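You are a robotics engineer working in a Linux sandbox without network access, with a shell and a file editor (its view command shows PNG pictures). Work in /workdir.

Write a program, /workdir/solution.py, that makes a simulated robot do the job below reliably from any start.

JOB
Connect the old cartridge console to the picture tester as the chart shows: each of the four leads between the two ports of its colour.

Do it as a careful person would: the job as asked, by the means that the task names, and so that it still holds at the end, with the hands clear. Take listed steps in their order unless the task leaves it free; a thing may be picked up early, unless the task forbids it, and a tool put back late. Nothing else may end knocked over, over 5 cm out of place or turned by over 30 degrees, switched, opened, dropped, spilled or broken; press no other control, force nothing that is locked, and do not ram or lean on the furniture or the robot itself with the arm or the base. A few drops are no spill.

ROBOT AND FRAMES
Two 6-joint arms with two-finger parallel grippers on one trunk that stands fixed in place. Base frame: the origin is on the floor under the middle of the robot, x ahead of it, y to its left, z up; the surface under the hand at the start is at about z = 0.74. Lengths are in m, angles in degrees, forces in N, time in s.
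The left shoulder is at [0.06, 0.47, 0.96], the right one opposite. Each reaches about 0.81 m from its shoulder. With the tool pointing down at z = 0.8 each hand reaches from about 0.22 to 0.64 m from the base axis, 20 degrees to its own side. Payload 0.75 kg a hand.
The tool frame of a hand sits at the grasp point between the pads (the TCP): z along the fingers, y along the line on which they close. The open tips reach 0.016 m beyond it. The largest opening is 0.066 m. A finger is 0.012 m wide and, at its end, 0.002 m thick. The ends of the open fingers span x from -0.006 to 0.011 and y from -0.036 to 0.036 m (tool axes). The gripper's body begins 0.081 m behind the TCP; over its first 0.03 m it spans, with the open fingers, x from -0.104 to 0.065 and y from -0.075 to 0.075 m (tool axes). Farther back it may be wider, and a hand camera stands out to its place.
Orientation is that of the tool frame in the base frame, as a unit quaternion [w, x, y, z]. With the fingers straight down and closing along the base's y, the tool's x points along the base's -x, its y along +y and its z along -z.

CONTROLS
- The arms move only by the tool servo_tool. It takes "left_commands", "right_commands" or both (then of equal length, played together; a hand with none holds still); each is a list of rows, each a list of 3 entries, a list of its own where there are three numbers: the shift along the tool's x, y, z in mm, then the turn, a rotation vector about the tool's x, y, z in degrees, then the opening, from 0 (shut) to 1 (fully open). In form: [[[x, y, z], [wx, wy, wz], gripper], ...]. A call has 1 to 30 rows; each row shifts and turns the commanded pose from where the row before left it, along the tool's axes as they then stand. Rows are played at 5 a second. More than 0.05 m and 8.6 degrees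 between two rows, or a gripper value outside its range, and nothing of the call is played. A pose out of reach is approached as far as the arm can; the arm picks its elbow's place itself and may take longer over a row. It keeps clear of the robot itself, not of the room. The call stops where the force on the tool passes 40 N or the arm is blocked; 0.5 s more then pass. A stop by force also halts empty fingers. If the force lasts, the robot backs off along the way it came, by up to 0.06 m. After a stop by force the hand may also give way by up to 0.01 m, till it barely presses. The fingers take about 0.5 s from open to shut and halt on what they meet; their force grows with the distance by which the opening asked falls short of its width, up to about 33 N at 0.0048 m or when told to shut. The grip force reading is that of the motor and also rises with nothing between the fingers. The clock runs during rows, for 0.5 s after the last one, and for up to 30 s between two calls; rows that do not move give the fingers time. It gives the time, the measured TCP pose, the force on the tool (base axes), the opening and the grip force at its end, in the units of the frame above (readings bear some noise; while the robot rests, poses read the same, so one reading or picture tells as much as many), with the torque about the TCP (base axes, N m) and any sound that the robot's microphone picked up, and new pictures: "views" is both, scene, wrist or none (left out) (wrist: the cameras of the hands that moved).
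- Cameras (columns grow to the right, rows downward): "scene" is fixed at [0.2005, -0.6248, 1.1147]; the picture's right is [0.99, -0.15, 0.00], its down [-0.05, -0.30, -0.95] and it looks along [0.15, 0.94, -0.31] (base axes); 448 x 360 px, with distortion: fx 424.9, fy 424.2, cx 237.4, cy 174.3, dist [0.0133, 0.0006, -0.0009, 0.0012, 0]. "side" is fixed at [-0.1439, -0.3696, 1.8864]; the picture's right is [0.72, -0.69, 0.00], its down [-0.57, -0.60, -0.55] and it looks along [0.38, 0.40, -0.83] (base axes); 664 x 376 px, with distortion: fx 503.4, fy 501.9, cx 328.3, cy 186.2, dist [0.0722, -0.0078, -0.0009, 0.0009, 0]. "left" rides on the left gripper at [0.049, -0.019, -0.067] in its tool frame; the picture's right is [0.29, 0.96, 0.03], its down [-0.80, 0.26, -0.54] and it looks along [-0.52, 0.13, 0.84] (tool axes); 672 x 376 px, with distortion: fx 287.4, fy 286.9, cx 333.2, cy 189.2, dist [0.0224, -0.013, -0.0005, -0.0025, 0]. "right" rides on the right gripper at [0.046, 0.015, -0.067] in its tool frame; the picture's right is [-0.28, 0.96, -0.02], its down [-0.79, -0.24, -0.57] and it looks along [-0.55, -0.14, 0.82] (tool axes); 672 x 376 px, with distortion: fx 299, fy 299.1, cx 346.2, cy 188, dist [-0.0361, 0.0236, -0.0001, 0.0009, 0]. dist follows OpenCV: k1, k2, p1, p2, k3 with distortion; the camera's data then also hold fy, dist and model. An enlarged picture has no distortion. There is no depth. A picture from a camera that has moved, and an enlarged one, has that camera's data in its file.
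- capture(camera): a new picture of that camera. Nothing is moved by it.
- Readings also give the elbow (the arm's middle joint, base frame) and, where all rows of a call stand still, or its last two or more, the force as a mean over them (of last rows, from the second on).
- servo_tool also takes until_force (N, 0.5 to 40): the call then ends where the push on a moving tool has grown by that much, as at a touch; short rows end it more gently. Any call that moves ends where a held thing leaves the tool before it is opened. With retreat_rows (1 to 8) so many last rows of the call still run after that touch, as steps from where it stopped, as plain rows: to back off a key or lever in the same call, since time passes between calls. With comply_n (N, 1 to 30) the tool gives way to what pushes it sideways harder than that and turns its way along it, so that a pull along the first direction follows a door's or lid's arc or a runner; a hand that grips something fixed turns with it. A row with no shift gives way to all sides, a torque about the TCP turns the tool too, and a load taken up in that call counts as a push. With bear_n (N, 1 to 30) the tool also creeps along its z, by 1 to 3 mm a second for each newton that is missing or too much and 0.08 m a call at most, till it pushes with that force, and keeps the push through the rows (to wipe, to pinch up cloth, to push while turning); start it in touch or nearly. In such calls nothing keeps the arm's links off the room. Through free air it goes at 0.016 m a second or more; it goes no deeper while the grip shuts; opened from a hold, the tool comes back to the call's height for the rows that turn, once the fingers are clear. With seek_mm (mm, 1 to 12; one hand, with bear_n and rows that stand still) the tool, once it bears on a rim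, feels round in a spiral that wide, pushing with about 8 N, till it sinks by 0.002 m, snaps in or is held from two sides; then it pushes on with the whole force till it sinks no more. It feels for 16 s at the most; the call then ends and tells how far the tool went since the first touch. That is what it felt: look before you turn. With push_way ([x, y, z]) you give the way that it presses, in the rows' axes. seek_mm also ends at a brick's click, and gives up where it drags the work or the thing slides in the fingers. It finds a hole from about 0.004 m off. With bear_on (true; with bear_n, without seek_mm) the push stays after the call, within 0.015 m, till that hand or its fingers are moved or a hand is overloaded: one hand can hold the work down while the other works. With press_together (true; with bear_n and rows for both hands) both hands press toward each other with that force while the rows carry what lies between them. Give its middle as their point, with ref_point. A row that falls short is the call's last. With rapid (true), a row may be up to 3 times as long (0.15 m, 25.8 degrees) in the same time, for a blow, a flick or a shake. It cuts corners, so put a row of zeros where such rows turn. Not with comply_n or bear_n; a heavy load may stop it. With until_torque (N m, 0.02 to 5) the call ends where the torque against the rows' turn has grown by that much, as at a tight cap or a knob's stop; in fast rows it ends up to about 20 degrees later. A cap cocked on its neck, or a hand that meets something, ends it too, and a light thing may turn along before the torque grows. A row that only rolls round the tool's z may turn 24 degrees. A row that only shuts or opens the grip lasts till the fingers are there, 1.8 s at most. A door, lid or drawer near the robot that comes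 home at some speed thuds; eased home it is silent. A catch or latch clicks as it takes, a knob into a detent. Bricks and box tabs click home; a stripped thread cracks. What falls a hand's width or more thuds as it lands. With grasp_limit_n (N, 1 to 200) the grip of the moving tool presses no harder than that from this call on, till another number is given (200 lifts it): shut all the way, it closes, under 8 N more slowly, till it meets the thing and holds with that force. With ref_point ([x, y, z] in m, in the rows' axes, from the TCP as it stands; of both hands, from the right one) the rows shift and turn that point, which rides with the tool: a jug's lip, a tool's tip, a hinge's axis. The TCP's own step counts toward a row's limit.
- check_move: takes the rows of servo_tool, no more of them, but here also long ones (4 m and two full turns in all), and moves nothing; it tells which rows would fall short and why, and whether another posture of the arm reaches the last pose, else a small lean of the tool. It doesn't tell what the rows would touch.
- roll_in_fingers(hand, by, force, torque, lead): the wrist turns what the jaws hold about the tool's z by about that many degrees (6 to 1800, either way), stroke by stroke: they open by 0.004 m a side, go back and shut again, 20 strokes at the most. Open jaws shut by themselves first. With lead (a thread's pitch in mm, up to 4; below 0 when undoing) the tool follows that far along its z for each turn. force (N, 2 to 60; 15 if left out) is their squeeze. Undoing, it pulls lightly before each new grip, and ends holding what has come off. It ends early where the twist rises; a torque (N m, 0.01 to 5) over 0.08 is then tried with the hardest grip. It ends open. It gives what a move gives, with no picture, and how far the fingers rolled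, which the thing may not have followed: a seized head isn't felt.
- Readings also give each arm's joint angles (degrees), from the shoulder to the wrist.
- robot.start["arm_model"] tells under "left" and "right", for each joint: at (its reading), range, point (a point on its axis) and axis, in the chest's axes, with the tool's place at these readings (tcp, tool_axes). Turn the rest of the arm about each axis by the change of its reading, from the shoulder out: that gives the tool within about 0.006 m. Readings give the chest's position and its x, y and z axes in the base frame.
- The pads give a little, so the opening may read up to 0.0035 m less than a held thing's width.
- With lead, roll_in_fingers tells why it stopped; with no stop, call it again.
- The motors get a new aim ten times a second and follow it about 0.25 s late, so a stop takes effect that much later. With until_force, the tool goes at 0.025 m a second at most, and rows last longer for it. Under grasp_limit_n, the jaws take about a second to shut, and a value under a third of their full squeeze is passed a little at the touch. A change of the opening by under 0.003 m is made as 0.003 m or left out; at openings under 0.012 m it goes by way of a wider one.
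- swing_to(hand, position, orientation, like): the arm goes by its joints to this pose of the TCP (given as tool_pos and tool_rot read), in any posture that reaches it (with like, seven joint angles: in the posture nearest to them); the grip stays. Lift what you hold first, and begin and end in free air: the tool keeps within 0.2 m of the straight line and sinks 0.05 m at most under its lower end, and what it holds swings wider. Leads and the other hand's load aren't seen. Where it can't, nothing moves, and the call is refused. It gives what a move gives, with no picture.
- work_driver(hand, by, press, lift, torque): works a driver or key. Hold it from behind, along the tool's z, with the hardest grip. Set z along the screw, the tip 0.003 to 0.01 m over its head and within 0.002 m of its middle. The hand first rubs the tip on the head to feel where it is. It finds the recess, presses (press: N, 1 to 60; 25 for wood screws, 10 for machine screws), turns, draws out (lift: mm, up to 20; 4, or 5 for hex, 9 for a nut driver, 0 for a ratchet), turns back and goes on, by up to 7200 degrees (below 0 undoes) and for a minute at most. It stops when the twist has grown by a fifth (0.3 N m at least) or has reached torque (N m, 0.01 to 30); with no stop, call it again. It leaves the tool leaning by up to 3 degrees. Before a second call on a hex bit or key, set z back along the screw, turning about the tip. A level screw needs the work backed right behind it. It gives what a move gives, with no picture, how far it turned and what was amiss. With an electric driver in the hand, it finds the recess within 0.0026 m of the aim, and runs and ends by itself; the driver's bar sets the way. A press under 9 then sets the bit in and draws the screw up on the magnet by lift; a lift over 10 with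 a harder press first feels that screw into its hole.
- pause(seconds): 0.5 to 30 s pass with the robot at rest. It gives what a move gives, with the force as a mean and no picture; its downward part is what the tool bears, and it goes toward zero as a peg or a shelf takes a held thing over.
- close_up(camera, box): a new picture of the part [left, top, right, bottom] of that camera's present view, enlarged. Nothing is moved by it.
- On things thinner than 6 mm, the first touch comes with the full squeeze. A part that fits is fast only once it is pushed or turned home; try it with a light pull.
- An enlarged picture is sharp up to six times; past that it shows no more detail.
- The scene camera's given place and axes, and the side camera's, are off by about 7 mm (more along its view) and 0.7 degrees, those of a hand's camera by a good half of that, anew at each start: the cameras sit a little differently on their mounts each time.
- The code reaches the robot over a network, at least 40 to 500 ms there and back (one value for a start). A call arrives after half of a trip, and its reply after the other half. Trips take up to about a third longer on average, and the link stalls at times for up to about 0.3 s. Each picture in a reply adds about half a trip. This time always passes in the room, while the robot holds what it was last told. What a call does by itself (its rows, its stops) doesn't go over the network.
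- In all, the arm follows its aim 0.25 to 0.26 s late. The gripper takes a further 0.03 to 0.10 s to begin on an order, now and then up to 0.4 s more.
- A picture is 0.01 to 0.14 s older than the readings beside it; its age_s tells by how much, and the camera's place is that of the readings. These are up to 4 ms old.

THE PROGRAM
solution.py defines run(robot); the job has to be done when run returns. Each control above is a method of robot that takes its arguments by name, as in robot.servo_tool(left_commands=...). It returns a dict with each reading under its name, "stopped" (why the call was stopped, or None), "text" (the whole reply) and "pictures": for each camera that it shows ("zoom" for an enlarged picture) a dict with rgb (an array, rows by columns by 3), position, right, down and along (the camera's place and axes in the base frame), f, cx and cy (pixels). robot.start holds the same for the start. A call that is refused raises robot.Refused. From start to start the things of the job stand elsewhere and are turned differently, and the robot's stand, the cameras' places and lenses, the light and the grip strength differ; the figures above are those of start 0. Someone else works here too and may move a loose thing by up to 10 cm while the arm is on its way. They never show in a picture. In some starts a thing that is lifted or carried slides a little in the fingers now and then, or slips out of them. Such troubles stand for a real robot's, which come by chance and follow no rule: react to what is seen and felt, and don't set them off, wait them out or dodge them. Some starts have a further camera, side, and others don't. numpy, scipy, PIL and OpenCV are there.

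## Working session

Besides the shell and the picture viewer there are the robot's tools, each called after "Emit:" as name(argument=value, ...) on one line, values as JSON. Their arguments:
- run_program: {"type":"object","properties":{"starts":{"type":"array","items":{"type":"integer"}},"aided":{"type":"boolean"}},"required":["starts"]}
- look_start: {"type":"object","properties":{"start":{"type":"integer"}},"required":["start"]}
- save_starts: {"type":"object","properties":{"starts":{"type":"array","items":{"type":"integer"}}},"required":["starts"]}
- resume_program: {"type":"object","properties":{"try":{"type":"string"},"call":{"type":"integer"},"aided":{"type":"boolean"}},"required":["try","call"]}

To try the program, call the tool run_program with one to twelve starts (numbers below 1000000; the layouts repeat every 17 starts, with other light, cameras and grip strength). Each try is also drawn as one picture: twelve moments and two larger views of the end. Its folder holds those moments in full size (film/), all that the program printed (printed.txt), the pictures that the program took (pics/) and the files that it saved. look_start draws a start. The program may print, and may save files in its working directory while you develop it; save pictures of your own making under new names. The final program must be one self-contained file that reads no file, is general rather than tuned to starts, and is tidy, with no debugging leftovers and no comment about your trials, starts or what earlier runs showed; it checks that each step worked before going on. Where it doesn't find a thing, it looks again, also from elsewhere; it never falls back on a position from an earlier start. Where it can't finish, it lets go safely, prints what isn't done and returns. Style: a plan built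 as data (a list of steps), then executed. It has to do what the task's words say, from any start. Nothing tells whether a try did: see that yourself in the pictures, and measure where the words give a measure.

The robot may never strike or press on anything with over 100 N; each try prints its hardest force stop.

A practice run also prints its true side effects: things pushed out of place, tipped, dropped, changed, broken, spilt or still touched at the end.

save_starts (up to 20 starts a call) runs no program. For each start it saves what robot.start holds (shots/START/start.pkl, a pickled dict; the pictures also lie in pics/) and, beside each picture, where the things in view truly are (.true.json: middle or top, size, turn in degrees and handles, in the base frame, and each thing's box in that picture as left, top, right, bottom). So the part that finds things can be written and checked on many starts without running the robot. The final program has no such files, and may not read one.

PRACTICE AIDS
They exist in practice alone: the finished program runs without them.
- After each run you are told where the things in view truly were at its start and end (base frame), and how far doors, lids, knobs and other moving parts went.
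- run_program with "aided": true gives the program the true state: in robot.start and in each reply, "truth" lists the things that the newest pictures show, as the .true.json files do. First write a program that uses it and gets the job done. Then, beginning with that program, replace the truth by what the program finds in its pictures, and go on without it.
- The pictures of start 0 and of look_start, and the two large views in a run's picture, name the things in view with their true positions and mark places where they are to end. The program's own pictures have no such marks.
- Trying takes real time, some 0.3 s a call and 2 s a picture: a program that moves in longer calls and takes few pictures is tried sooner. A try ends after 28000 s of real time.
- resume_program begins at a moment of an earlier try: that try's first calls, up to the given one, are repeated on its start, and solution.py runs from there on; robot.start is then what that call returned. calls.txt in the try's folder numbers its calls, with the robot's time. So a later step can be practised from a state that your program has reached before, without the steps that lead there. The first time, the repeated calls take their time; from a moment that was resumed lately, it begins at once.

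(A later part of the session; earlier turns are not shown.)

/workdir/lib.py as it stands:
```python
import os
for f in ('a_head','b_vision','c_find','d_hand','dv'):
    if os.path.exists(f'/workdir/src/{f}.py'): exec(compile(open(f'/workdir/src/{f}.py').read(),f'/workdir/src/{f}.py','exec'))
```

```bash
cd /workdir && cat src/b_vision.py src/c_find.py
```

```text
# ---------------------------------------------------------------- fitting outlines to pictures

Edge = namedtuple("Edge", "colour points along outward")
Fit = namedtuple("Fit", "pose share count")


class Picture:
    """An undistorted picture, with the camera's place corrected by mount (camera axes)."""

    def __init__(self, shot, mount):
        self.rgb = shot["rgb"].astype(np.float32)
        self.size = np.array(self.rgb.shape[1::-1])
        self.f, self.centre = shot["f"], np.array([shot["cx"], shot["cy"]])
        R = rotation(rotation_vector(np.c_[shot["right"], shot["down"], shot["along"]]))
        self.camera = Pose(shot["position"] + R @ mount, R)
        self.clear = np.pad(np.ones(self.size[::-1] - 6, np.float32), 3)
        self.gradients = {}

    def project(self, points):
        local = self.camera.local(points)
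        return local[..., :2] / np.maximum(local[..., 2:], MM) * self.f + self.centre

    def hide(self, points):
        """Disregard the part of the picture that a convex thing covers."""
        corners = np.clip(self.project(points), -5000, 5000).round().astype(np.int32)
        cv2.fillConvexPoly(self.clear, cv2.convexHull(corners), 0)

    def sees(self, points):
        pixels = self.project(points)
        return sample(self.clear, pixels.reshape(-1, *pixels.shape[-2:])).reshape(pixels.shape[:-1]) == 1

    def gradient(self, colour, blur):
        """The gradient of a colour's channel without smooth shading, in units of the picture's noise."""
        if (colour, blur) not in self.gradients:
            channel = self.rgb @ np.float32(CHANNEL[colour])
            band = cv2.GaussianBlur(channel, (0, 0), blur) - cv2.GaussianBlur(channel, (0, 0), 3 * blur)
            slope = np.dstack(np.gradient(band)[::-1])
            self.gradients[colour, blur] = slope / (3 * np.median(np.linalg.norm(slope, axis=2)) + 0.3 / blur)
        return self.gradients[colour, blur]

    def direction(self, colour, blur):
        """The gradient's direction, fading out where there is no edge."""
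        slope = self.gradient(colour, blur)
        return slope / np.sqrt(1 + np.sum(slope ** 2, 2, keepdims=True))

    def trace(self, edge):
        """An edge's pixels and its outward normals there."""
        pixels = self.project(edge.points)
        normals = unit(self.project(edge.points + edge.along * 1e-4) - pixels)[..., ::-1] * (1, -1)
        outward = self.project(edge.points + edge.outward * 1e-4) - pixels
        return pixels, normals * np.sign(np.sum(normals * outward, -1, keepdims=True))


def sample(image, pixels, interpolation=cv2.INTER_LINEAR):
    return cv2.remap(image, pixels.astype(np.float32), None, interpolation)


def panel_outline(device, plugged, length=0):
    """The rings round the ports, and so much of the plugs in them. A panel's frame has x into the device and z up."""
    angles = np.linspace(0, 2 * np.pi, 48, endpoint=False)[:, None]

    def edges(pose, eye):
        for colour, place in PORTS[device].items():
            middle = pose.at(Y * place * MM)
            side = unit(np.cross(pose.R[:, 0], eye - middle))
            outward = np.cos(angles) * side + np.sin(angles) * np.cross(side, pose.R[:, 0])
            along = np.roll(outward, 12, 0)
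            part = slice(25 if colour in plugged else 48)
            radius = BLACK_RING if colour == "black" else RING
            yield Edge(colour, middle + outward[part] * radius, along[part], outward[part])
            if colour != "black" and colour not in plugged:
                radius = HOLE if colour == "white" else RING_INSIDE
                yield Edge(colour, middle + outward[::2] * radius, along[::2], -outward[::2])
            if colour in plugged and length:
                yield from islice(plug_outline(colour, length)(Pose(middle, pose.R), eye), 2)
    return edges


def plug_outline(colour, length):
    """So much of a plug's two sides, and its shoulder."""
    behind = np.linspace(1.5 * MM, length, 24)[:, None]
    radius = np.interp(behind, *PROFILE)
    angles = np.radians(np.linspace(-60, 60, 17))[:, None]

    def edges(pose, eye):
        axis = pose.R[:, 0]
        side = np.cross(axis, eye - pose.p)
        sine = radius / np.linalg.norm(side)
        side = unit(side)
        top = np.cross(side, axis)
        for sign in (1, -1):
            outward = sign * side * np.sqrt(1 - sine ** 2) + top * sine
            yield Edge(colour, pose.p - behind * axis + radius * outward, axis, outward)
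        # Seen from the front, only the thin barrel of the black plug leaves the far rim in sight.
        rim = -top if colour == "black" and axis @ (eye - pose.p) > 0 else top
        yield Edge(colour, pose.p + (RADIUS - 0.4 * MM) * (np.cos(angles) * rim + np.sin(angles) * side),
                   np.cos(angles) * side - np.sin(angles) * rim, axis)
    return edges


def finger_outline(width):
    """The ends of both fingers, in the tool frame."""
    def edges(pose, eye):
        for sign in (1, -1):
            for start, end, outward in FINGER_EDGES:
                line = np.linspace(start, end, 16) * MM + Y * width / 2
                points = pose.at(line * (1, sign, 1))
                yield Edge("black", points, unit(points[1] - points[0]), pose.R @ np.multiply(outward, (1, sign, 1)))
    return edges


def finger_hulls(width):
    """Corners of each finger in the tool frame."""
    finger = MM * np.array([(6.5, 0, 16.5), (6.5, 2, 16.5), (-6.5, 0, 16.5), (20, 0, -45), (20, 25, -45),
                            (-17, 0, -45), (-17, 25, -45)]) + Y * width / 2
    return finger, finger * (1, -1, 1)


def plug_hull(length):
    """Points round so much of a plug, in its frame."""
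    rim = np.array([turn(X, degrees) @ Y for degrees in range(0, 360, 20)])
    return np.vstack([rim * 4.5 * MM + X * 6 * MM, rim * 6.4 * MM, rim * 6.4 * MM - X * length])


def agreement(picture, edge, shifts=np.zeros((1, 2)), blur=1.5):
    """How well the picture's gradients match an edge, for each shift in pixels."""
    pixels, normals = picture.trace(edge)
    found = sample(picture.direction(edge.colour, blur), pixels[:, None] + shifts)
    return -np.einsum("psk,pk->s", found, normals)


def search(picture, outline, guess, reach, scales=(1,), turns=(0,)):
    """The guess, shifted by up to reach, scaled and turned in the picture so that it matches best."""
    camera = picture.camera
    sight = guess.p - camera.p
    pixel = sight @ camera.R[:, 2] / picture.f
    blur = max(1.5, round(reach / pixel / 25))
    steps = np.linspace(-1, 1, int(reach / pixel / blur) * 2 + 1) * reach / pixel
    shifts = np.array(list(product(steps, steps)))
    matches = []
    for scale, degrees in product(scales, turns):
        pose = Pose(camera.p + sight * scale, turn(unit(sight), degrees) @ guess.R)
        scores = sum(agreement(picture, edge, shifts, blur) for edge in outline(pose, camera.p))
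        matches.append((scores.max(), pose.moved(camera.R[:, :2] @ shifts[scores.argmax()] * pixel * scale)))
    return max(matches, key=lambda match: match[0])[1]


def nearest_edges(picture, edge, reach, blur):
    """Where the picture has an edge near each point of the given one, its normal and its weight."""
    pixels, normals = picture.trace(edge)
    steps = np.arange(-reach - 0.5, reach + 0.51, 0.5)
    slopes = sample(picture.gradient(edge.colour, blur), pixels[:, None] + steps[:, None] * normals[:, None],
                    cv2.INTER_CUBIC)
    fall = -np.einsum("psk,pk->ps", slopes, normals)
    square = fall > 0.85 * np.linalg.norm(slopes, axis=2)
    peaks = (fall[:, 1:-1] >= fall[:, :-2]) & (fall[:, 1:-1] > fall[:, 2:]) & square[:, 1:-1]
    best = np.argmax(fall[:, 1:-1] * peaks * np.exp(-0.5 * (steps[1:-1] / reach) ** 2), 1) + 1
    before, peak, after = (fall[np.arange(len(fall)), best + i] for i in (-1, 0, 1))
    offsets = steps[best] + np.clip(0.25 * (before - after) / np.minimum(before - 2 * peak + after, -1e-6), -1, 1)
    return pixels + offsets[:, None] * normals, normals, np.clip(peak - 0.6, 0, 1) * peaks.any(1)


def outermost_edges(picture, edge, reach, blur):
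    """As nearest_edges, but for a step of either sign, or the end of a shading, beyond which the picture is even."""
    pixels, normals = picture.trace(edge)
    steps, rows = np.arange(-reach - 3, 1.5 * reach + 9, 0.5), np.arange(len(pixels))
    strip = sample(cv2.GaussianBlur(picture.rgb, (0, 0), min(blur, 0.8)),
                   pixels[:, None] + steps[:, None] * normals[:, None], cv2.INTER_CUBIC)
    slopes = median_filter(np.gradient(strip, 0.5, axis=1), (9, 1, 1))
    size = np.linalg.norm(slopes, axis=2)
    contrast = size[:, 6:-17] / (maximum_filter1d(size, 11, axis=1)[:, 18:-5] + 0.5)
    best = contrast.argmax(1) + 6
    peak = size[rows, best] + 1e-6
    faded = (steps > steps[best, None]) & (maximum_filter1d(size, 5, axis=1, origin=-2) < peak[:, None] / 2)
    end = faded.argmax(1)
    shading = np.clip(np.sum(slopes[rows, end - 9] * slopes[rows, best], 1) / peak ** 2, 0, 1)
    offsets = steps[end] - 1.4 + 2.6 * shading ** 2
    return pixels + offsets[:, None] * normals, normals, np.clip(contrast.max(1) - 0.5, 0, 1) * faded.any(1)


def refine(picture, outline, pose, guess, spread, finder=nearest_edges):
    """Fit an outline to the edges near it. spread is how far the pose may lie from the guess."""
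    eye = picture.camera.p

    def points(pose):
        return np.vstack([edge.points for edge in outline(pose, eye)])

    def errors(pose):
        return np.r_[np.sum((picture.project(points(pose)) - found) * normals, 1), guess.way_to(pose) / spread]

    enlarged = np.linalg.norm(pose.p - eye) / picture.f < 0.17 * MM
    for reach, blur in [(9, 2)] * int(enlarged) + [(4, 1.5), (2.5, 1), (2, 1)]:
        parts = [finder(picture, edge, reach, blur) for edge in outline(pose, eye)]
        found, normals, weights = map(np.concatenate, zip(*parts))
        visible = picture.sees(points(pose))
        for tolerance in reach / np.arange(1, 5):
            error = errors(pose)
            J = np.array([errors(pose.moved(step[:3], step[3:])) - error for step in np.eye(6) * 1e-6]) / 1e-6
            trust = np.r_[weights * visible / (1 + (error[:-6] / tolerance) ** 2) ** 2, np.ones(6)]
            pose = pose.moved(*np.split(-np.linalg.solve(J * trust @ J.T, J * trust @ error), 2))
    good = visible & (weights > 0.3) & (np.abs(errors(pose)[:-6]) < 1.5)
    DBG.update(xy=picture.project(points(pose)), good=good, visible=visible, err=errors(pose)[:-6], found=found, normals=normals)  #DEV
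    return Fit(pose, good.sum() / max(visible.sum(), 1), good.sum())


# ---------------------------------------------------------------- finding things

def level_grid(centre, reach, step):
    line = np.arange(-round(reach / step), round(reach / step) + 1) * step
    return centre + line[:, None, None] * X + line[None, :, None] * Y


def peaks(scores, count):
    """Rows and columns of the highest local maxima."""
    places = np.argwhere((scores >= cv2.dilate(scores, np.ones((9, 9)))) & (scores > 0))
    return sorted(map(tuple, places), key=lambda place: -scores[place])[:count]


def find_fingers(picture, tool, width):
    outline = finger_outline(width)
    start = search(picture, outline, tool, 12 * MM, np.arange(0.85, 1.16, 0.03))
    fit = refine(picture, outline, start, tool, np.repeat([0.02, 0.005], 3))
    return fit.pose if fit.share > 0.65 else None


def find_panel(picture, device, plugged, guess, reach):
    """A device's front panel: pairs of rings suggest poses, and all four rings confirm one."""
    eye, outline = picture.camera.p, panel_outline(device, plugged, 14 * MM)
    pixel = picture.camera.local(guess.p)[2] / picture.f
    blur = max(1, round(MM / pixel))
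    grid = level_grid(guess.p, reach + 0.075, 1.2 * MM)
    matches = dict.fromkeys(CHANNEL, 0)
    for edge in outline(guess, eye):
        ring = edge._replace(points=edge.points - guess.R[:, 1] * PORTS[device][edge.colour] * MM)
        for point, normal in zip(ring.points[::2], picture.trace(ring)[1][::2]):
            found = sample(picture.direction(edge.colour, blur), picture.project(grid + point - guess.p))
            matches[edge.colour] -= found @ normal
    rings = [(PORTS[device][colour] * MM, grid[place]) for colour in matches for place in peaks(matches[colour], 12)]
    poses = []
    for (first, a), (second, b) in combinations(rings, 2):
        if first != second:
            across = (b - a) / (second - first)
            scale = np.linalg.norm(across)
            if abs(scale - 1) < 0.2 and across[1] > 0.6 * scale:
                poses.append(Pose(eye + (a - first * across - eye) / scale, rotation(Z * angle_about(Z, Y, across))))
    poses.sort(key=lambda pose: -sum(agreement(picture, edge, blur=blur + 0.5)[0] for edge in outline(pose, eye)))
    poses = poses[:4] + [search(picture, outline, guess, 0.025, np.arange(0.85, 1.16, 0.03), (-2, 0, 2))]
    fits = [refine(picture, outline, pose, pose, np.repeat([0.03, 0.04], 3)) for pose in poses]
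    DBG.update(fits=fits)  #DEV
    fits = [fit for fit in fits if fit.share > (0.55 if fit is fits[-1] else 0.68) and fit.count > 60]
    return max(fits, key=lambda fit: fit.count).pose if fits else None


def find_port(picture, device, plugged, colour, panel):
    """A panel from close by, where the port of this colour may be the only one in view."""
    def outline(port, eye):
        return panel_outline(device, plugged)(port @ middle, eye)

    middle = Pose(Y * -PORTS[device][colour] * MM)
    guess, fits = panel @ middle.inverse(), []
    for ahead, reach, steps in ((0, 3, 1), (0, 6, 2), (3, 6, 2), (-3, 6, 2), (0, 15, 3)):
        start = search(picture, outline, guess @ Pose(X * ahead * MM), reach * MM, 1.03 ** np.arange(-steps, steps + 1))
        start = search(picture, outline, start, 2 * MM, (0.98, 1, 1.02), (-1.5, 0, 1.5))
        fits.append(refine(picture, outline, start, guess, np.full(6, 0.01)))
        if fits[-1].share > 0.7 and fits[-1].count > 30 or fits[-1].count > 100:
            break
    best = max(fits, key=lambda fit: fit.count * fit.share)
    refine(picture, outline, best.pose, best.pose, np.full(6, 1e-6)); DBG.update(best=best._replace(pose=best.pose @ middle))  #DEV
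    return best.pose @ middle if best.share > 0.5 and best.count > 25 else None


def looks_plugged(picture, device, panel, colour):
    """Tells whether a port has a plug in it; None if it is hidden."""
    def match(plugged):
        outline = panel_outline(device, plugged, 14 * MM)
        edges = [edge for edge in outline(panel, picture.camera.p) if edge.colour == colour]
        scores = sum(agreement(picture, edge, np.array([*product(range(-2, 3), repeat=2)]), 1) for edge in edges)
        return scores.max() / sum(len(edge.points) for edge in edges)

    if not picture.sees(panel.at(np.outer(PORTS[device][colour] * MM + np.array([-RING, RING]), Y))).all():
        return None
    return bool(match([colour]) > match([]) - 0.2)


def find_held(picture, colour, guess):
    """A plug between the fingers, where it may have slid along its length."""
    outline, spread, fits = plug_outline(colour, 11 * MM), np.repeat([0.02, 0.15], 3), []
    for slide in (0, -3, 3, -6, 6):
        start = search(picture, outline, guess @ Pose(X * slide * MM), 2 * MM, (0.95, 1, 1.05), (-4, 0, 4))
        fits.append(refine(picture, outline, start, guess, spread))
        if fits[-1].share > 0.9 and fits[-1].count > 30:
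            break
    best = max(fits, key=lambda fit: fit.share * (fit.count > 16))
    if colour == "white" and best.share > 0.5:
        # Its shaded side may be darker than the ground behind it.
        best = refine(picture, outline, best.pose, guess, spread, outermost_edges)
    refine(picture, outline, best.pose, best.pose, spread * 1e-4); DBG.update(best=best)  #DEV
    return best.pose if best.share > 0.65 and best.count > 16 else None


def top_view(picture, grid):
    """The colours at the points of a level millimetre grid, and those of the ground round them."""
    rgb = sample(picture.rgb, np.clip(picture.project(grid), 0, picture.size - 1))
    return rgb, cv2.medianBlur(rgb.astype(np.uint8), 45)


def likeness(colour, rgb, ground):
    """From 0 to 1, how much pixels look like this colour on this ground."""
    red, green, blue = np.moveaxis(np.log((rgb + 8) / (ground + 8.0)), -1, 0)
    value = {"red": (red - green) / 0.7, "yellow": (green - blue) / 0.6, "white": blue / 0.3, "black": -red / 0.5}
    return np.clip(2 * value[colour] - 0.7, 0, 1)


def other_leads(colour, rgb, ground):
    return np.max([likeness(other, rgb, ground) for other in CHANNEL if other != colour], 0) > 0.6


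def find_plug(picture, colour, centre, reach, least=1.15):
    """A plug that lies on the table within reach of centre."""
    grid = level_grid(centre, reach + 0.04, MM)
    rgb, ground = top_view(picture, grid)
    like = np.where(picture.sees(grid), likeness(colour, rgb, ground), 0.3).astype(np.float32)
    border = cv2.morphologyEx(np.log(ground + np.float32(8)), cv2.MORPH_GRADIENT, np.ones((15, 15))).max(2)
    headings = [turn(Z, degrees) for degrees in range(0, 360, 10)]
    scores = []
    for R in headings:
        ahead, aside, _ = np.moveaxis(level_grid(np.zeros(3), 0.045, MM) @ R / MM, -1, 0)
        parts = [(0.85, -30, 0, 0, 5), (0.15, -45, -32, 0, 1.5),
                 (-0.5, -30, 0, 8, 11), (-0.3, 1, 18, 0, 6), (-0.3, -45, -36, 4, 8)]
        kernel = 0
        for weight, back, front, inner, outer in parts:
            inside = (ahead > back) & (ahead < front) & (np.abs(aside) >= inner) & (np.abs(aside) < outer)
            kernel = kernel + weight * inside / inside.sum()
        scores.append(cv2.filter2D(like, -1, kernel))
    best = (np.max(scores, 0) - np.clip(border - 0.15, 0, 0.12)) * picture.sees(grid)
    outline, fits = plug_outline(colour, 38 * MM), []
    for place in peaks(best - 0.5, 4):
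        guess = Pose(grid[place], headings[np.argmax([score[place] for score in scores])])
        start = search(picture, outline, guess, 8 * MM, (0.88, 0.94, 1, 1.06, 1.12), (-5, 0, 5))
        fit = refine(picture, outline, start, guess, np.array([0.02, 0.02, 0.008, 0.03, 0.03, 0.3]))
        fits.append((fit.count / 100 + best[place], fit.pose, fit.count, best[place], dict(DBG)))
    DBG.update(fits=fits)  #DEV
    fits = [fit for fit in fits if fit[0] > least]
    if not fits:
        return None
    plug = max(fits, key=lambda fit: fit[0])[1]
    # Its shaded sides make a lying plug look thinner, and so farther away, than it is.
    return plug.moved(0.04 * (picture.camera.p - plug.p))


def leads_beside(picture, colour, plug):
    """Tells for the right and the left side of a lying plug whether another lead lies close by."""
    grid = level_grid(plug.at(MM * np.array([-18, 0, -4])), 0.045, MM)
    leads = other_leads(colour, *top_view(picture, grid)) & picture.sees(grid)
    ahead, aside, _ = plug.local(grid[leads]).T / MM
    return [int(np.sum((np.abs(ahead + 18) < 11) & (np.abs(aside - middle) < 5)) > 15) for middle in (-11.5, 11.5)]


def bare_places(picture, colour, centre):
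    """Poses near centre where a plug would lie on the table clear of the other leads."""
    grid = level_grid(centre, 0.2, MM)
    rgb, ground = top_view(picture, grid)
    tint = np.diff(np.log(ground + 8.0), axis=2)
    off_table = np.abs(tint - np.median(tint[170:230, 170:230], (0, 1))).sum(2) > 0.15
    taken = np.float32(other_leads(colour, rgb, ground) | off_table | ~picture.sees(grid))
    for degrees in range(-120, 121, 20):
        R = turn(Z, degrees)
        ahead, aside, _ = np.moveaxis(level_grid(np.zeros(3), 0.045, MM) @ R / MM, -1, 0)
        footprint = (np.abs(ahead + 15) < 26) * np.interp(np.abs(aside), (14, 30), (1, 0))
        clutter = cv2.filter2D(taken, -1, footprint / footprint.sum())
        for place, share in zip(grid[40:-40:8, 40:-40:8].reshape(-1, 3), clutter[40:-40:8, 40:-40:8].ravel()):
            if share < 0.2:
                yield Pose(place, R), share
```

```bash
cd /workdir && cat src/f_run.py src/dv.py src/spy.py dev/wrap.py dev/h4.py mk.sh var.sh rep.py t32.py
```

```text
# ---------------------------------------------------------------- the plan

Step = namedtuple("Step", "action station colour", defaults=[None])


def execute(robot, plan):
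    for action, station, colour in plan:
        for _ in range(TRIES):
            TAG[0] = f"{station.device} {colour or action.__name__}"; say('==', TAG[0], 't=%.0f' % robot.t)  #DEV
            try:
                action(station, colour) if colour else action(station)
                break
            except (Setback, robot.Refused) as trouble:
                print(f"{action.__name__} {station.device} {colour or ''}: {trouble}")
                setback(robot, trouble)  #DEV
                station.recover()


def connections(station):
    """The plugs still to go in. Those right before the panel come first, as other leads will cover that place."""
    def remoteness(colour):
        plug = station.lying.get(colour)
        return np.linalg.norm(plug.p - station.panel.at(X * -0.02)) if plug else np.inf

    return [Step(Station.connect, station, colour) for colour in sorted(CHANNEL, key=remoteness)
            if colour not in station.seated]


def wiring_plan(tester, console):
    plan = connections(console) + connections(tester)
    return plan and plan + [Step(Station.inspect, tester), Step(Station.inspect, console)]


def run(robot):
    stations = tester, console = [Station(robot, device) for device in HAND_FOR]
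    tester.other, console.other = console, tester
    execute(robot, [Step(Station.explore, station) for station in stations])
    if tester.panel and console.panel:
        execute(robot, [Step(action, station) for station in stations
                        for action in (Station.make_room, Station.count_plugs)])
        for _ in range(ROUNDS):
            execute(robot, wiring_plan(tester, console))
    execute(robot, [Step(Station.withdraw, station) for station in stations])
    for step in connections(tester) + connections(console):
        print(f"Not done: the {step.colour} lead is not connected to the {step.station.device}.")
import json,glob,pickle,sys
import numpy as np
np.set_printoptions(precision=4, suppress=True, linewidth=200)
def truth(s):
    T={}
    for f in glob.glob(f'/workdir/shots/{s}/pics/*.true.json'):
        d=json.load(open(f));d=d if isinstance(d,list) else d.get('things',d)
        for t in d: T[t['name'],tuple(t['centre'])]=t
    return list(T.values())
def true_face(T,dev):
    d=[t for t in T if dev in t['name']][0];R=turn(Z,d['yaw']+90);c=np.array(d['centre']);c[2]=d['foot_top_z'][0]+0.035
    return Pose(c-R[:,0]*d['size'][1]/2,R)
def true_plug(T,col,dev):
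    t=sorted([t for t in T if t['name']==col+' plug'],key=lambda t:t['centre'][1])[0 if dev=='tester' else -1]
    R=turn(Z,(t['yaw']+90)%180-(180 if dev=='tester' else 0));return Pose(t['centre']+R[:,0]*.016,R)
DBG={}
def bgr(pic): return cv2.cvtColor(pic.rgb.astype(np.uint8),cv2.COLOR_RGB2BGR)
def mark(im,d=None):
    d=d or DBG
    for (x,y),g,v in zip(d['xy'],d['good'],d['visible']):
        if v: cv2.circle(im,(int(x*16),int(y*16)),14,(0,255,0) if g else (255,0,255),-1,cv2.LINE_AA,4)
    return im
def sheet(ims,cols,w,out='a.png'):
    ims=[cv2.resize(i,(w,w*ims[0].shape[0]//ims[0].shape[1]),interpolation=cv2.INTER_AREA) for i in ims]
    while len(ims)%cols: ims.append(ims[0]*0)
    cv2.imwrite('/workdir/v/'+out,np.vstack([np.hstack(ims[i:i+cols]) for i in range(0,len(ims),cols)]))
def label(im,t): cv2.putText(im,t,(4,18),0,.6,(0,255,0),2);return im
def toolpose(r,h):
    w,*v=r[h+'_tool_rot'];return Pose(r[h+'_tool_pos'],Rotation.from_quat([*v,w]).as_matrix())
def looks(pat,rx):
    import re
    for d in sorted(glob.glob('/workdir/runs/'+pat)):
        D=pickle.load(open(d+'/log.pkl','rb'));last=D['start'];s=int(d.split('start')[1])
        T=[];[T.append(t) for l in [dict(res=last)]+D['log'] for t in l['res'].get('truth') or [] if t not in T]
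        for l in D['log']:
            if 'left_tool_pos' in l['res']: last=l['res']
            if l['name']=='close_up' and re.search(rx,l['tag']+' #%d'%l['n']):
                h=l['args']['camera'];yield dict(s=s,h=h,tag=l['tag'],n=l['n'],shot=l['res']['pictures']['zoom'],tool=toolpose(last,h),w=last[h+'_gripper_width'],T=T,l=l)
def cases(pat,f,ns=None):
    dec=lambda x:Pose(x[1],x[2]) if isinstance(x,tuple) and len(x)==3 and isinstance(x[0],str) else x
    for d in sorted(glob.glob('/workdir/runs/'+pat)):
        D=pickle.load(open(d+'/log.pkl','rb'))
        for c in D['cases']:
            if c['f']==f and (ns is None or c['n'] in ns):
                l=D['log'][c['n']-1];pic=Picture(l['res']['pictures']['zoom'],np.zeros(3));pic.camera.p=c['cam'];pic.clear=cv2.imdecode(c['clear'],0).astype(np.float32)
                yield d.split('start')[1],c['n'],pic,[dec(x) for x in c['args']],dec(c['res'])
import builtins,traceback,time,os
_O=open('out.txt','w');LOG=[];TAG=[''];SPY=[None];os.makedirs('m',exist_ok=True)
def say(*a): builtins.print(*a,file=_O,flush=True)
class Spy:
    def __init__(s,r): s.r=r;s.start=r.start;s.Refused=r.Refused;s.truth=r.start.get('truth');s.n=0;s.t=0;SPY[0]=s
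    def __getattr__(s,name):
        def call(**k):
            res=getattr(s.r,name)(**k);s.n+=1;s.t=res.get('t',s.t);s.truth=res.get('truth',s.truth)
            if res.get('heard') or res.get('stopped'): say(f'   #{s.n} EVENT',name,res.get('heard'),res.get('stopped'))
            if 'short by' in res.get('text','') and name!='check_move': say(f'   #{s.n} EVENT',re.search(r'\(row \d+: (.{12}).*?(short by \S+)',res['text']).groups())
            LOG.append(dict(name=name,args=k,res=res,tag=TAG[0],n=s.n));return res
        return call
    def dump(s): pickle.dump(dict(start=s.start,log=LOG,marks=MARKS,cases=CASES),open('log.pkl','wb'))
MARKS=[]
def mm(v,d=1): return '['+' '.join(f'{x*1000:.{d}f}' for x in v)+']'
def ff(v,d=1): return '['+' '.join(f'{x:.{d}f}' for x in v)+']'
def note(kind,st,*a):
    n=SPY[0].n;h=st.hand;o=[]
    def keep(ds): MARKS.append((n,TAG[0]+' '+kind,[{k:d[k] for k in('xy','good','visible')} for d in ds]))
    def tipinfo(col,panel=None,held=None):
        port=(panel or st.panel)@Pose(Y*PORTS[st.device][col]*MM);t=port.inverse()@h.pose@(held or st.held)@Pose(X*BARREL[col])
        return f'tip{mm(t.p)} ang{ff(np.degrees(t.R[1:,0]))} F{ff(h.force@port.R,0)}'
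    if kind=='panel':
        o=[a[1] and mm(a[1].p,0)+ff(np.degrees(rotation_vector(a[1].R))),[(int(f.count),round(float(f.share),2)) for f in DBG['fits']]];keep([])
    elif kind in('survey','lying'):
        fs=sorted(DBG['fits'],key=lambda f:-f[0]);keep([f[4] for f in fs[:1]])
        o=[a[2],a[1] and mm(a[1].p,0)+' %.0f'%np.degrees(angle_about(Z,X,a[1].R[:,0])),[(int(f[2]),round(float(f[3]),2)) for f in fs[:2]]]
    elif kind=='held':
        keep([DBG]);p=h.pose.inverse()@a[1].pose
        o=[mm(p.p),'tilt %.1f yaw %.1f'%(np.degrees(np.arcsin(p.R[2,0])),np.degrees(p.R[1,0])),a[1].count,round(a[1].share,2),tipinfo(a[2],held=p),'f%.0f'%a[0].f]
    elif kind=='port':
        keep([DBG]);o=['d'+mm(st.panel.local(a[1].pose.p)),a[1].count,round(a[1].share,2),tipinfo(a[2],panel=a[1].pose)]
    elif kind=='down':
        pl=st.lying[a[2]];o=['err'+mm((h.pose.p-a[0].p)@pl.R),'F'+ff(h.force,0),'toolz'+ff(np.degrees(np.arcsin(a[1].R[:2,2])),0),'flip' if a[1].R[0,0]<0 else '','room%.0f'%(st.clearance(a[0])*1000)]
    elif kind=='inspect': keep([DBG]);o=[a[2],mm(st.port(a[2]).local(a[1].pose.p)),a[1].count,round(a[1].share,2)]
    elif kind=='shut': o=[h.width]
    elif kind=='lay':
        P=a[1].at(np.array([[x,y,0] for x in np.linspace(-.04,.008,12) for y in(-.006,.006)]));keep([dict(xy=a[0].project(P),good=np.ones(24),visible=np.ones(24))])
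        o=[mm(a[1].p,0),'%.0f'%np.degrees(angle_about(Z,X,a[1].R[:,0])),round(float(a[3]),3)]
    elif a and isinstance(a[0],str) and a[0] in CHANNEL: o=[tipinfo(a[0]),*a[1:]]
    else: o=a
    say(f'  #{n} {kind}',*o)
CASES=[]
def _rec(f):
    def g(pic,*a):
        r=f(pic,*a);enc=lambda x:('P',x.p,x.R) if isinstance(x,Pose) else set(x) if isinstance(x,set) else x
        CASES.append(dict(f=f.__name__,n=SPY[0].n,cam=pic.camera.p,clear=cv2.imencode('.png',pic.clear.astype(np.uint8))[1],args=[enc(x) for x in a],res=enc(r),tag=TAG[0]));return r
    return g
find_held=_rec(find_held);find_plug=_rec(find_plug);find_panel=_rec(find_panel)
def restore(robot,run,n):
    """Stations as they were after call n of an earlier run."""
    D=pickle.load(open(f'/workdir/runs/{run}/log.pkl','rb'));robot.start=D['start'];L=D['log'][:n]
    S=[Station(robot,d) for d in HAND_FOR];S[0].other,S[1].other=S[1],S[0]
    for s in S:
        h=s.hand
        for l in L:
            a,r=l['args'],l['res']
            if 'left_tool_pos' in r: h.read(r)
            if a.get('hand')==h.side:
                w,*v=a['orientation'];h.aim=Pose(a['position'],Rotation.from_quat([*v,w]).as_matrix())
            for sh,sp,g in a.get(h.side+'_commands',[]) if l['name']=='servo_tool' else []:
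                b=h.aimed_joints();h.aim=h.aim@Pose(np.array(sh)*MM,rotation(np.radians(sp)));h.opening=g;h.lag=np.clip(h.lag+h.aimed_joints()-b,-h.PLAY,h.PLAY)
            if r.get('stopped') and (a.get('hand')==h.side or h.side+'_commands' in a): h.aim=h.pose
            if a.get('camera')==h.side and not h.mount.any():
                h.shoot=lambda:Picture(r['pictures']['zoom'],h.mount);h.calibrate();del h.shoot
        h.sounds=""
        for c in D['cases']:
            if c['n']<=n and c['res'] and L[c['n']-1]['args']['camera']==h.side:
                if c['f']=='find_panel': s.panel=Pose(*c['res'][1:]) if c['args'][0]==s.device else s.panel
                else: s.lying[c['args'][0]]=Pose(*c['res'][1:]).level()
        s.plugged={l['tag'].split()[1] for l in L if 'snap' in str(l['res'].get('heard')) and l['tag'].startswith(s.device)};s.seated=set(s.plugged)
    return S
def tdev(robot,dev):
    t=[t for t in robot.truth or [] if dev in t['name']];return t and (t[0]['centre'],t[0]['yaw'],t[0]['tilt'])
class Stop(BaseException): pass
LIMIT=[4]
def print(*a): pass
def setback(robot,trouble):
    say(f'  #{robot.n} SETBACK',trouble);LIMIT[0]-=1
    if LIMIT[0]<=0: raise Stop
_run=run
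def run(robot):
    robot=Spy(robot);t=time.process_time()
    try: _run(robot)
    except Stop: pass
    except Exception: say('CRASH',traceback.format_exc())
    finally: say('END cpu %.0f'%(time.process_time()-t));robot.dump()
_ph=Station.stroke;FAULT=[None]
def stroke(s,colour,*a):
    if FAULT[0] and s.offset(colour)[0]>3.5*MM:
        f=FAULT[0];FAULT[0]=None
        if f=='leave': raise Setback('practice: leave it')
        s.regrip(colour,s.offset(colour)[0]/MM,s.best_roll(colour))
    return _ph(s,colour,*a)
Station.stroke=stroke
def run(robot):
    robot=Spy(robot);t=time.process_time()
    try:
        S=tester,console=[Station(robot,d) for d in HAND_FOR];tester.other,console.other=console,tester
        execute(robot,[Step(Station.explore,s) for s in S])
        k=min(range(17),key=lambda k:sum(np.linalg.norm((true_face(truth(k),s.device).p-true_face(robot.start['truth']+sum([l['res'].get('truth') or [] for l in LOG],[]),s.device).p)[:2]) for s in S))
        execute(robot,[Step(Station.make_room,s) for s in S])
        for j in JOBS[k].split():
            FAULT[0]={'L':'leave','R':'regrip'}.get(j[2:])
            execute(robot,[Step(Station.connect,S[j[0]=='c'],[c for c in CHANNEL if c[0]==j[1]][0])])
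    except Stop: pass
    except Exception: say('CRASH',traceback.format_exc())
    finally: say('END cpu %.0f'%(time.process_time()-t));robot.dump()
#!/bin/bash
cd /workdir; cat src/a_head.py src/b_vision.py src/c_find.py src/d_hand.py src/e_job.py src/f_run.py src/dv.py src/spy.py ${1:-dev/wrap.py} > solution.py; python3 -m py_compile solution.py
#!/bin/bash
cd /workdir; (echo "$2"; cat $1) > /tmp/var.py; ./mk.sh /tmp/var.py
import sys,glob,re
for g in sys.argv[1:]:
  for d in sorted(glob.glob(f'/workdir/runs/{g}*'),key=lambda d:int(d.split('start')[1])):
    print('#####',d.split('/')[-1]);txt=open(d+'/out.txt').read()
    for b in txt.split('== ')[1:]:
        L=b.split('\n');o=[]
        for i,l in enumerate(L):
            if ' lay ' in l: o.append('aside')
            if ' workplace [' in l: o.append('slide'+re.sub(r'\.\d| -?0\.0|[\[\]\']','',l.split('workplace')[1]))
            if ' shut ' in l and not 0.0088<float(l.split()[-1])<0.0106: o.append('w'+l.split()[-1])
            if ' roll ' in l:
                t=float(re.search(r'tilt (\S+)',L[i-1]).group(1))
                if abs(t-36)>4: o.append('T%.0f'%t)
            if ' hold ' in l and l.endswith('None'): o.append('nohold')
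            if ' panel None' in l: o.append('nopanel')
            if 'SETBACK' in l or 'CRASH' in l: o.append(l.strip()[:110].replace('SETBACK','!!'))
            if 'EVENT' in l and 'snap None' not in l: o.append(l.strip()[:90].replace('EVENT ','').replace('servo_tool ',''))
        n=b.count(' steer ')
        if n>10: o.append('st%d'%n)
        p=[l for l in L if ' push ' in l];k=b.count(' push 0 ')
        if p: o.append('p%d'%len(p)+('x%d'%k if k>1 else ''))
        if 'inspect' in L[0]: o+=[str(l.count("'")//2) for l in L[1:] if ' inspect ' in l]
        if o: print('',L[0][0]+L[0].split()[1][:3],*o,end=' |')
    print(' snaps',txt.count(' seated '),re.findall(r't=\d+',txt)[-1],txt[txt.rfind('END'):].strip(),txt[-400:] if 'CRASH' in txt else '')
import glob,re,sys,numpy as np
num=lambda s:[float(x) for x in s.split()]
def attempts(g):
  for d in sorted(glob.glob(f'runs/{g}*'),key=lambda d:int(d.split('start')[1])):
    A=None;st={}
    for l in list(open(d+'/out.txt'))+['== end x']:
        if (l.startswith('==') or ' steer ' in l or 'SETBACK' in l or ' seated ' in l) and A:
            A['ok']=' seated ' in l;yield A;A=None
        if l.startswith('=='): tag=d.split('start')[1]+l.split()[1][0]+l.split()[2][0]
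        if ' held ' in l:
            h=num(re.search(r'held \[(.*?)\]',l).group(1));t=np.radians(float(re.search(r'tilt (\S+)',l).group(1)))
            st['ahead']=-(h[0]*np.cos(t)+(h[2]-16)*np.sin(t))
        if ' port d[' in l:
            st.update(d=num(re.search(r' d\[(.*?)\]',l).group(1)),tip=num(re.search(r'tip\[(.*?)\]',l).group(1)),ang=num(re.search(r'ang\[(.*?)\]',l).group(1)),F=num(re.search(r'F\[(.*?)\]',l).group(1)))
            if A and st['tip'][0]>-5: A['S'][A['k']]=dict(st)
        if ' regrip ' in l and A: A['re'].append(A['k'])
        m=re.search(r' push (\d+) ',l)
        if m:
            if not A: A=dict(tag=tag,S={0:dict(st)},k=0,re=[])
            A['k']+=1
if __name__=='__main__':
  for g in sys.argv[1:]:
    L=list(attempts(g))
    for A in L:
        S=[A['S'][k] for k in sorted(A['S'])]
        print(A['tag'],'+' if A['ok'] else 'FAIL',' '.join('%.1f'%s['tip'][0] for s in S),'|F',*['%d'%-s['F'][0] for s in S],'|sl %.0f cr %.0f an %.0f'%(sum(s['d'][0] for s in S[1:]),S[-1]['ahead']-S[0]['ahead'],max(abs(s['ang'][1]) for s in S)),'in',S[0]['tip'][1:],A['re'] or '')
    print(g,len(L),'ok',sum(A['ok'] for A in L),'strokes',np.mean([A['k'] for A in L if A['ok']]))
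```

```bash
cd /workdir && python3 rep.py 055 && for s in 18 23 25; do echo "--- $s"; grep -n -A14 "practice: leave" runs/055_start$s/out.txt | cut -c1-170 | head -40; done
```

```text
##### 055_start18
 twhi aside #136 !! row 2 steps farther than a row can; nothing moved st15 p2 | twhi nopanel nopanel nopanel #169 !! the port is not where it was | twhi nopanel nopanel nopanel #202 !! the port is not where it was | cbla #269 !! practice: leave it p1 | snaps 0 t=304 END cpu 137 
##### 055_start19
 cyel w0.008 #51 None stopped in row 2 (left hand): the held thing left the tool; the  #51 !! stopped in row 2 (left hand): the held thing left the tool; the commanded pose is now the measured | cyel w0.008 #99 None stopped in row 2 (left hand): the held thing left the tool; the  #99 !! stopped in row 2 (left hand): the held thing left the tool; the commanded pose is now the measured | cyel #189 !! row 2 steps farther than a row can; nothing moved p6 | cbla #272 !! row 2 steps farther than a row can; nothing moved p1 | snaps 0 t=278 END cpu 88 
##### 055_start23
 cred #71 !! row 2 steps farther than a row can; nothing moved p1 | cred nopanel #97 !! the port is not where it was | cred nopanel #122 !! the port is not where it was | twhi aside #239 !! row 2 steps farther than a row can; nothing moved st16 p2 | snaps 0 t=206 END cpu 115 
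##### 055_start25
 twhi aside #132 !! row 2 steps farther than a row can; nothing moved p3 | twhi nopanel #159 !! the port is not where it was | twhi nopanel #186 !! the port is not where it was | tyel aside #326 !! practice: leave it st16 p3 | snaps 0 t=293 END cpu 112 
##### 055_start26
 tbla #101 !! row 2 steps farther than a row can; nothing moved p1 | tbla #138 !! row 2 steps farther than a row can; nothing moved | tbla #176 !! row 2 steps farther than a row can; nothing moved | tred aside #281 !! row 2 steps farther than a row can; nothing moved p1 | snaps 0 t=264 END cpu 108 
##### 055_start28
 twhi aside T41 #132 !! row 2 steps farther than a row can; nothing moved p1 | twhi #162 !! row 2 steps farther than a row can; nothing moved | twhi #196 !! row 2 steps farther than a row can; nothing moved | cred #260 !! row 2 steps farther than a row can; nothing moved p1 | snaps 0 t=331 END cpu 98 
--- 18
133:  #269 SETBACK practice: leave it
134-END cpu 137
--- 23
--- 25
161:  #326 SETBACK practice: leave it
162-END cpu 112
```

```bash
cd /workdir && cat show.py pick.py ed.py
```

```text
exec(open('lib.py').read())
D=pickle.load(open(f'runs/{sys.argv[1]}/log.pkl','rb'));L=D['log']
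for n in sys.argv[2:]:
    l=L[int(n)-1];r=l['res'];a=l['args'];h=a.get('hand') or a.get('camera') or ('left' if 'left_commands' in a else 'right')
    if l['name']=='close_up': continue
    print(n,l['name'][:5],h[0],np.round(np.array(r[h+'_tool_pos'])*1000),'q',np.round(r[h+'_joint angles'])[Chain.JOINTS],'F',np.round(r[h+'_contact_force']),'w',r[h+'_gripper_width'],[x[:230] for x in r['text'].split('\n') if not x.startswith(('left_','right_','chest','t:','truth','heard'))][:2])
import sys,pickle,glob,cv2,numpy as np
# usage: pick.py cols width RUN  s:n,n,n s:n ...
cols,w,run=int(sys.argv[1]),int(sys.argv[2]),sys.argv[3];ims=[]
for a in sys.argv[4:]:
    s,ns=a.split(':');D=pickle.load(open(f'runs/{run}_start{s}/log.pkl','rb'))
    for n in map(int,ns.split(',')):
        l=D['log'][n-1];ms=[m for m in D['marks'] if m[0]==n];tag=(ms[0][1] if ms else l['tag'])+' #%d'%n
        im=cv2.cvtColor(l['res']['pictures']['zoom']['rgb'],cv2.COLOR_RGB2BGR)
        for m in ms[:1]:
            for k in m[2]:
                for (x,y),gd,v in zip(k['xy'],k['good'],k['visible']):
                    if v: cv2.circle(im,(int(x*16),int(y*16)),14,(0,255,0) if gd else (255,0,255),-1,cv2.LINE_AA,4)
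        h=w*378//672;k=min(w/im.shape[1],h/im.shape[0]);im=cv2.resize(im,None,fx=k,fy=k,interpolation=cv2.INTER_AREA)[:h,:w]
        im=np.pad(im,((0,h-im.shape[0]),(0,w-im.shape[1]),(0,0)));cv2.putText(im,s+' '+tag,(3,12),0,.4,(0,255,0),1);ims.append(im)
while len(ims)%cols: ims.append(ims[0]*0)
cv2.imwrite('v/a.png',np.vstack([np.hstack(ims[i:i+cols]) for i in range(0,len(ims),cols)]))
def sub(f,a,b):
    f='/workdir/src/'+f+'.py';s=open(f).read();assert s.count(a)==1,(f,s.count(a),a);open(f,'w').write(s.replace(a,b))
def cut(f,a,b,new):
    f='/workdir/src/'+f+'.py';s=open(f).read();i=s.index(a);j=s.index(b,i+1) if b else len(s);open(f,'w').write(s[:i]+new+s[j:])
```

```bash
cd /workdir && for s in 18:136 23:71 25:132; do echo "--- $s"; grep -A18 "#${s#*:} SETBACK" runs/055_start${s%:*}/out.txt | cut -c1-170 ; done; echo; grep -v sink runs/055_start19/out.txt | sed -n 8,45p | cut -c1-170
```

```text
--- 18:136
  #136 SETBACK row 2 steps farther than a row can; nothing moved
  #148 panel [494 -58 791][-3.4 -3.6 4.3] [(229, 0.87), (230, 0.87), (229, 0.87), (230, 0.87), (233, 0.88)]
  #150 panel [492 -64 786][-3.8 -3.3 4.3] [(235, 0.89), (236, 0.89), (236, 0.89), (55, 0.31), (236, 0.89)]
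  inspect {'white'}
== tester white t=179
  #155 panel None [(4, 0.03), (9, 0.12), (25, 0.34), (4, 0.04), (57, 0.57)]
  #159 panel [494 -59 791][-3.0 -3.4 4.8] [(261, 0.98), (261, 0.98), (261, 0.98), (261, 0.98), (260, 0.98)]
  #161 panel [492 -64 786][-3.6 -3.2 4.5] [(263, 0.99), (263, 0.99), (263, 0.99), (244, 0.92), (262, 0.99)]
  #164 panel None [(6, 0.03), (9, 0.11), (14, 0.12), (20, 0.09), (57, 0.59)]
  #168 port d[-1.2 -3.0 -0.8] 25 1.0 tip[-18.5 -7.0 34.4] ang[0.8 -1.2] F[0 1 1]
  #169 panel None [(12, 0.16), (8, 0.11), (6, 0.07), (2, 0.02), (40, 0.66)]
  #169 SETBACK the port is not where it was
  #181 panel [495 -59 791][-2.8 -3.2 4.8] [(263, 0.99), (262, 0.99), (263, 0.99), (264, 1.0), (262, 0.99)]
  #183 panel [492 -64 786][-3.7 -3.2 4.5] [(262, 0.99), (262, 0.99), (262, 0.99), (139, 0.52), (262, 0.99)]
  inspect {'white'}
== tester white t=241
  #188 panel None [(4, 0.02), (20, 0.42), (25, 0.3), (1, 0.02), (57, 0.59)]
  #192 panel [494 -59 791][-3.0 -3.4 4.7] [(258, 0.99), (257, 0.98), (258, 0.99), (257, 0.98), (257, 0.98)]
  #194 panel [492 -64 786][-3.7 -3.3 4.5] [(262, 0.99), (262, 0.99), (262, 0.99), (251, 0.95), (262, 0.99)]
--- 23:71
  #71 SETBACK row 2 steps farther than a row can; nothing moved
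  #82 panel [456 286 782][-3.5 -2.2 7.7] [(245, 0.93), (244, 0.92), (245, 0.93), (245, 0.93), (84, 0.32)]
  #84 panel [451 290 779][-2.7 -2.2 8.2] [(247, 0.94), (247, 0.94), (247, 0.94), (247, 0.94), (246, 0.93)]
  inspect {'red'}
== console red t=112
  #90 panel [440 297 775][0.8 -0.7 10.4] [(114, 0.88), (82, 0.67), (44, 0.17), (14, 0.12), (113, 0.87)]
  #96 port d[0.0 0.2 3.5] 25 1.0 tip[-20.8 0.9 31.7] ang[0.3 -0.9] F[0 -1 -1]
  #97 panel None [(42, 0.33), (13, 0.05), (46, 0.34), (43, 0.3), (35, 0.58)]
  #97 SETBACK the port is not where it was
  #108 panel [455 286 783][-3.6 -1.7 7.6] [(249, 0.94), (250, 0.94), (250, 0.94), (250, 0.94), (121, 0.46)]
  #110 panel [451 290 779][-2.8 -2.1 8.2] [(255, 0.96), (255, 0.96), (255, 0.96), (255, 0.96), (255, 0.96)]
  inspect {'red'}
== console red t=159
  #116 panel [440 296 775][0.7 -0.6 10.3] [(116, 0.89), (82, 0.66), (19, 0.16), (43, 0.16), (114, 0.87)]
  #121 port d[-0.3 0.3 3.9] 25 1.0 tip[-19.6 -0.1 30.7] ang[0.2 -1.3] F[3 -3 -2]
  #122 panel None [(42, 0.25), (56, 0.64), (64, 0.6), (14, 0.06), (49, 0.57)]
  #122 SETBACK the port is not where it was
  #133 panel [455 286 782][-3.6 -1.7 7.7] [(258, 0.97), (257, 0.97), (257, 0.97), (258, 0.97), (121, 0.46)]
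  #135 panel [451 290 779][-3.1 -2.2 8.0] [(251, 0.95), (251, 0.95), (251, 0.95), (251, 0.95), (253, 0.95)]
--- 25:132
  #132 SETBACK row 2 steps farther than a row can; nothing moved
  #144 panel [475 -18 758][2.9 -0.2 -9.8] [(235, 0.89), (235, 0.89), (235, 0.89), (55, 0.21), (109, 0.41)]
  #146 panel [471 -23 758][2.3 -1.0 -10.5] [(241, 0.91), (241, 0.91), (240, 0.91), (241, 0.91), (241, 0.91)]
  inspect {'white'}
== tester white t=199
  #152 panel [462 -24 760][4.1 -0.5 -10.4] [(71, 0.54), (60, 0.23), (52, 0.2), (57, 0.22), (96, 0.72)]
  #158 port d[0.6 -1.0 -2.5] 25 1.0 tip[-20.1 -20.0 29.2] ang[-0.2 -1.2] F[1 4 -3]
  #159 panel None [(0, 0.0), (5, 0.06), (5, 0.07), (13, 0.09), (15, 0.31)]
  #159 SETBACK the port is not where it was
  #171 panel [475 -17 758][2.9 -0.1 -9.8] [(260, 0.98), (260, 0.98), (260, 0.98), (260, 0.98), (123, 0.46)]
  #173 panel [471 -22 758][2.5 -0.8 -10.3] [(259, 0.98), (259, 0.98), (259, 0.98), (259, 0.98), (259, 0.98)]
  inspect {'white'}
== tester white t=246
  #179 panel [462 -24 760][4.1 -0.5 -10.3] [(72, 0.6), (58, 0.22), (67, 0.57), (13, 0.09), (91, 0.72)]
  #185 port d[1.0 -0.7 -3.0] 25 1.0 tip[-22.2 -19.4 31.1] ang[-0.5 -1.2] F[1 3 -2]
  #186 panel None [(7, 0.06), (5, 0.04), (8, 0.16), (13, 0.08), (16, 0.32)]
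  #186 SETBACK the port is not where it was
  #198 panel [475 -17 758][2.9 -0.2 -9.7] [(258, 0.97), (258, 0.97), (258, 0.97), (258, 0.97), (121, 0.46)]
  #200 panel [471 -22 758][2.4 -0.8 -10.4] [(260, 0.98), (260, 0.98), (260, 0.98), (260, 0.98), (260, 0.98)]

  short -0.01379560680970519
== console make_room t=36
  short -0.05161230186280468
== console yellow t=36
  #24 survey yellow [403 132 741] 78 [(63, 1.0), (36, 0.74)]
  #27 lying yellow [408 141 733] 79 [(65, 0.99), (38, 0.75)]
  #30 lying yellow [408 141 737] 78 [(63, 1.0), (39, 0.75)]
  fingers 1 0
  #49 down err[0.1 3.2 10.8] F[0 3 4] toolz[35 -7]  room21
  #50 shut 0.008
   #51 EVENT servo_tool None stopped in row 2 (left hand): the held thing left the tool; the commanded pose is now the measured one
  #51 SETBACK stopped in row 2 (left hand): the held thing left the tool; the commanded pose is now the measured one
  #63 panel [473 22 758][-0.6 1.3 -18.2] [(264, 1.0), (264, 1.0), (264, 1.0), (264, 1.0), (85, 0.32)]
  #65 panel [473 20 765][-0.8 0.6 -18.4] [(264, 1.0), (264, 1.0), (264, 1.0), (264, 1.0), (264, 1.0)]
  inspect set()
== console yellow t=92
  #70 survey yellow [404 136 737] 77 [(64, 0.99), (32, 0.75)]
  #73 lying yellow [406 142 733] 77 [(63, 0.99), (39, 0.75)]
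  #78 lying yellow [407 142 737] 78 [(63, 0.99), (37, 0.75)]
  fingers 1 0
  #97 down err[0.4 2.7 11.5] F[0 1 4] toolz[35 -7]  room24
  #98 shut 0.008
   #99 EVENT servo_tool None stopped in row 2 (left hand): the held thing left the tool; the commanded pose is now the measured one
  #99 SETBACK stopped in row 2 (left hand): the held thing left the tool; the commanded pose is now the measured one
  #111 panel [473 23 758][-0.6 1.3 -18.2] [(264, 1.0), (264, 1.0), (264, 1.0), (264, 1.0), (78, 0.3)]
  #113 panel [473 20 765][-0.8 0.6 -18.3] [(264, 1.0), (264, 1.0), (264, 1.0), (264, 1.0), (264, 1.0)]
  inspect set()
== console yellow t=150
  #118 survey yellow [403 136 737] 77 [(64, 0.98), (35, 0.74)]
  #121 lying yellow [406 143 733] 77 [(64, 1.0), (29, 0.75)]
  #124 lying yellow [406 142 737] 77 [(63, 0.98), (38, 0.75)]
  fingers 0 0
  #134 down err[1.0 1.0 7.7] F[-4 5 12] toolz[35 -7]  room25
  #135 shut 0.0095
  #141 panel [471 18 769][-1.3 0.7 -18.6] [(260, 0.98), (260, 0.98), (260, 0.98), (260, 0.98), (260, 0.98)]
  #142 held [11.7 -0.5 29.0] tilt 36.2 yaw -0.2 61 1.0 tip[-31.5 1.6 55.6] ang[0.6 -1.1] F[2 -1 2] f955
  #142 roll 0
  #146 port d[0.7 0.7 3.1] 186 0.89 tip[-20.1 0.2 28.2] ang[-0.1 -1.5] F[4 -2 -2]
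```

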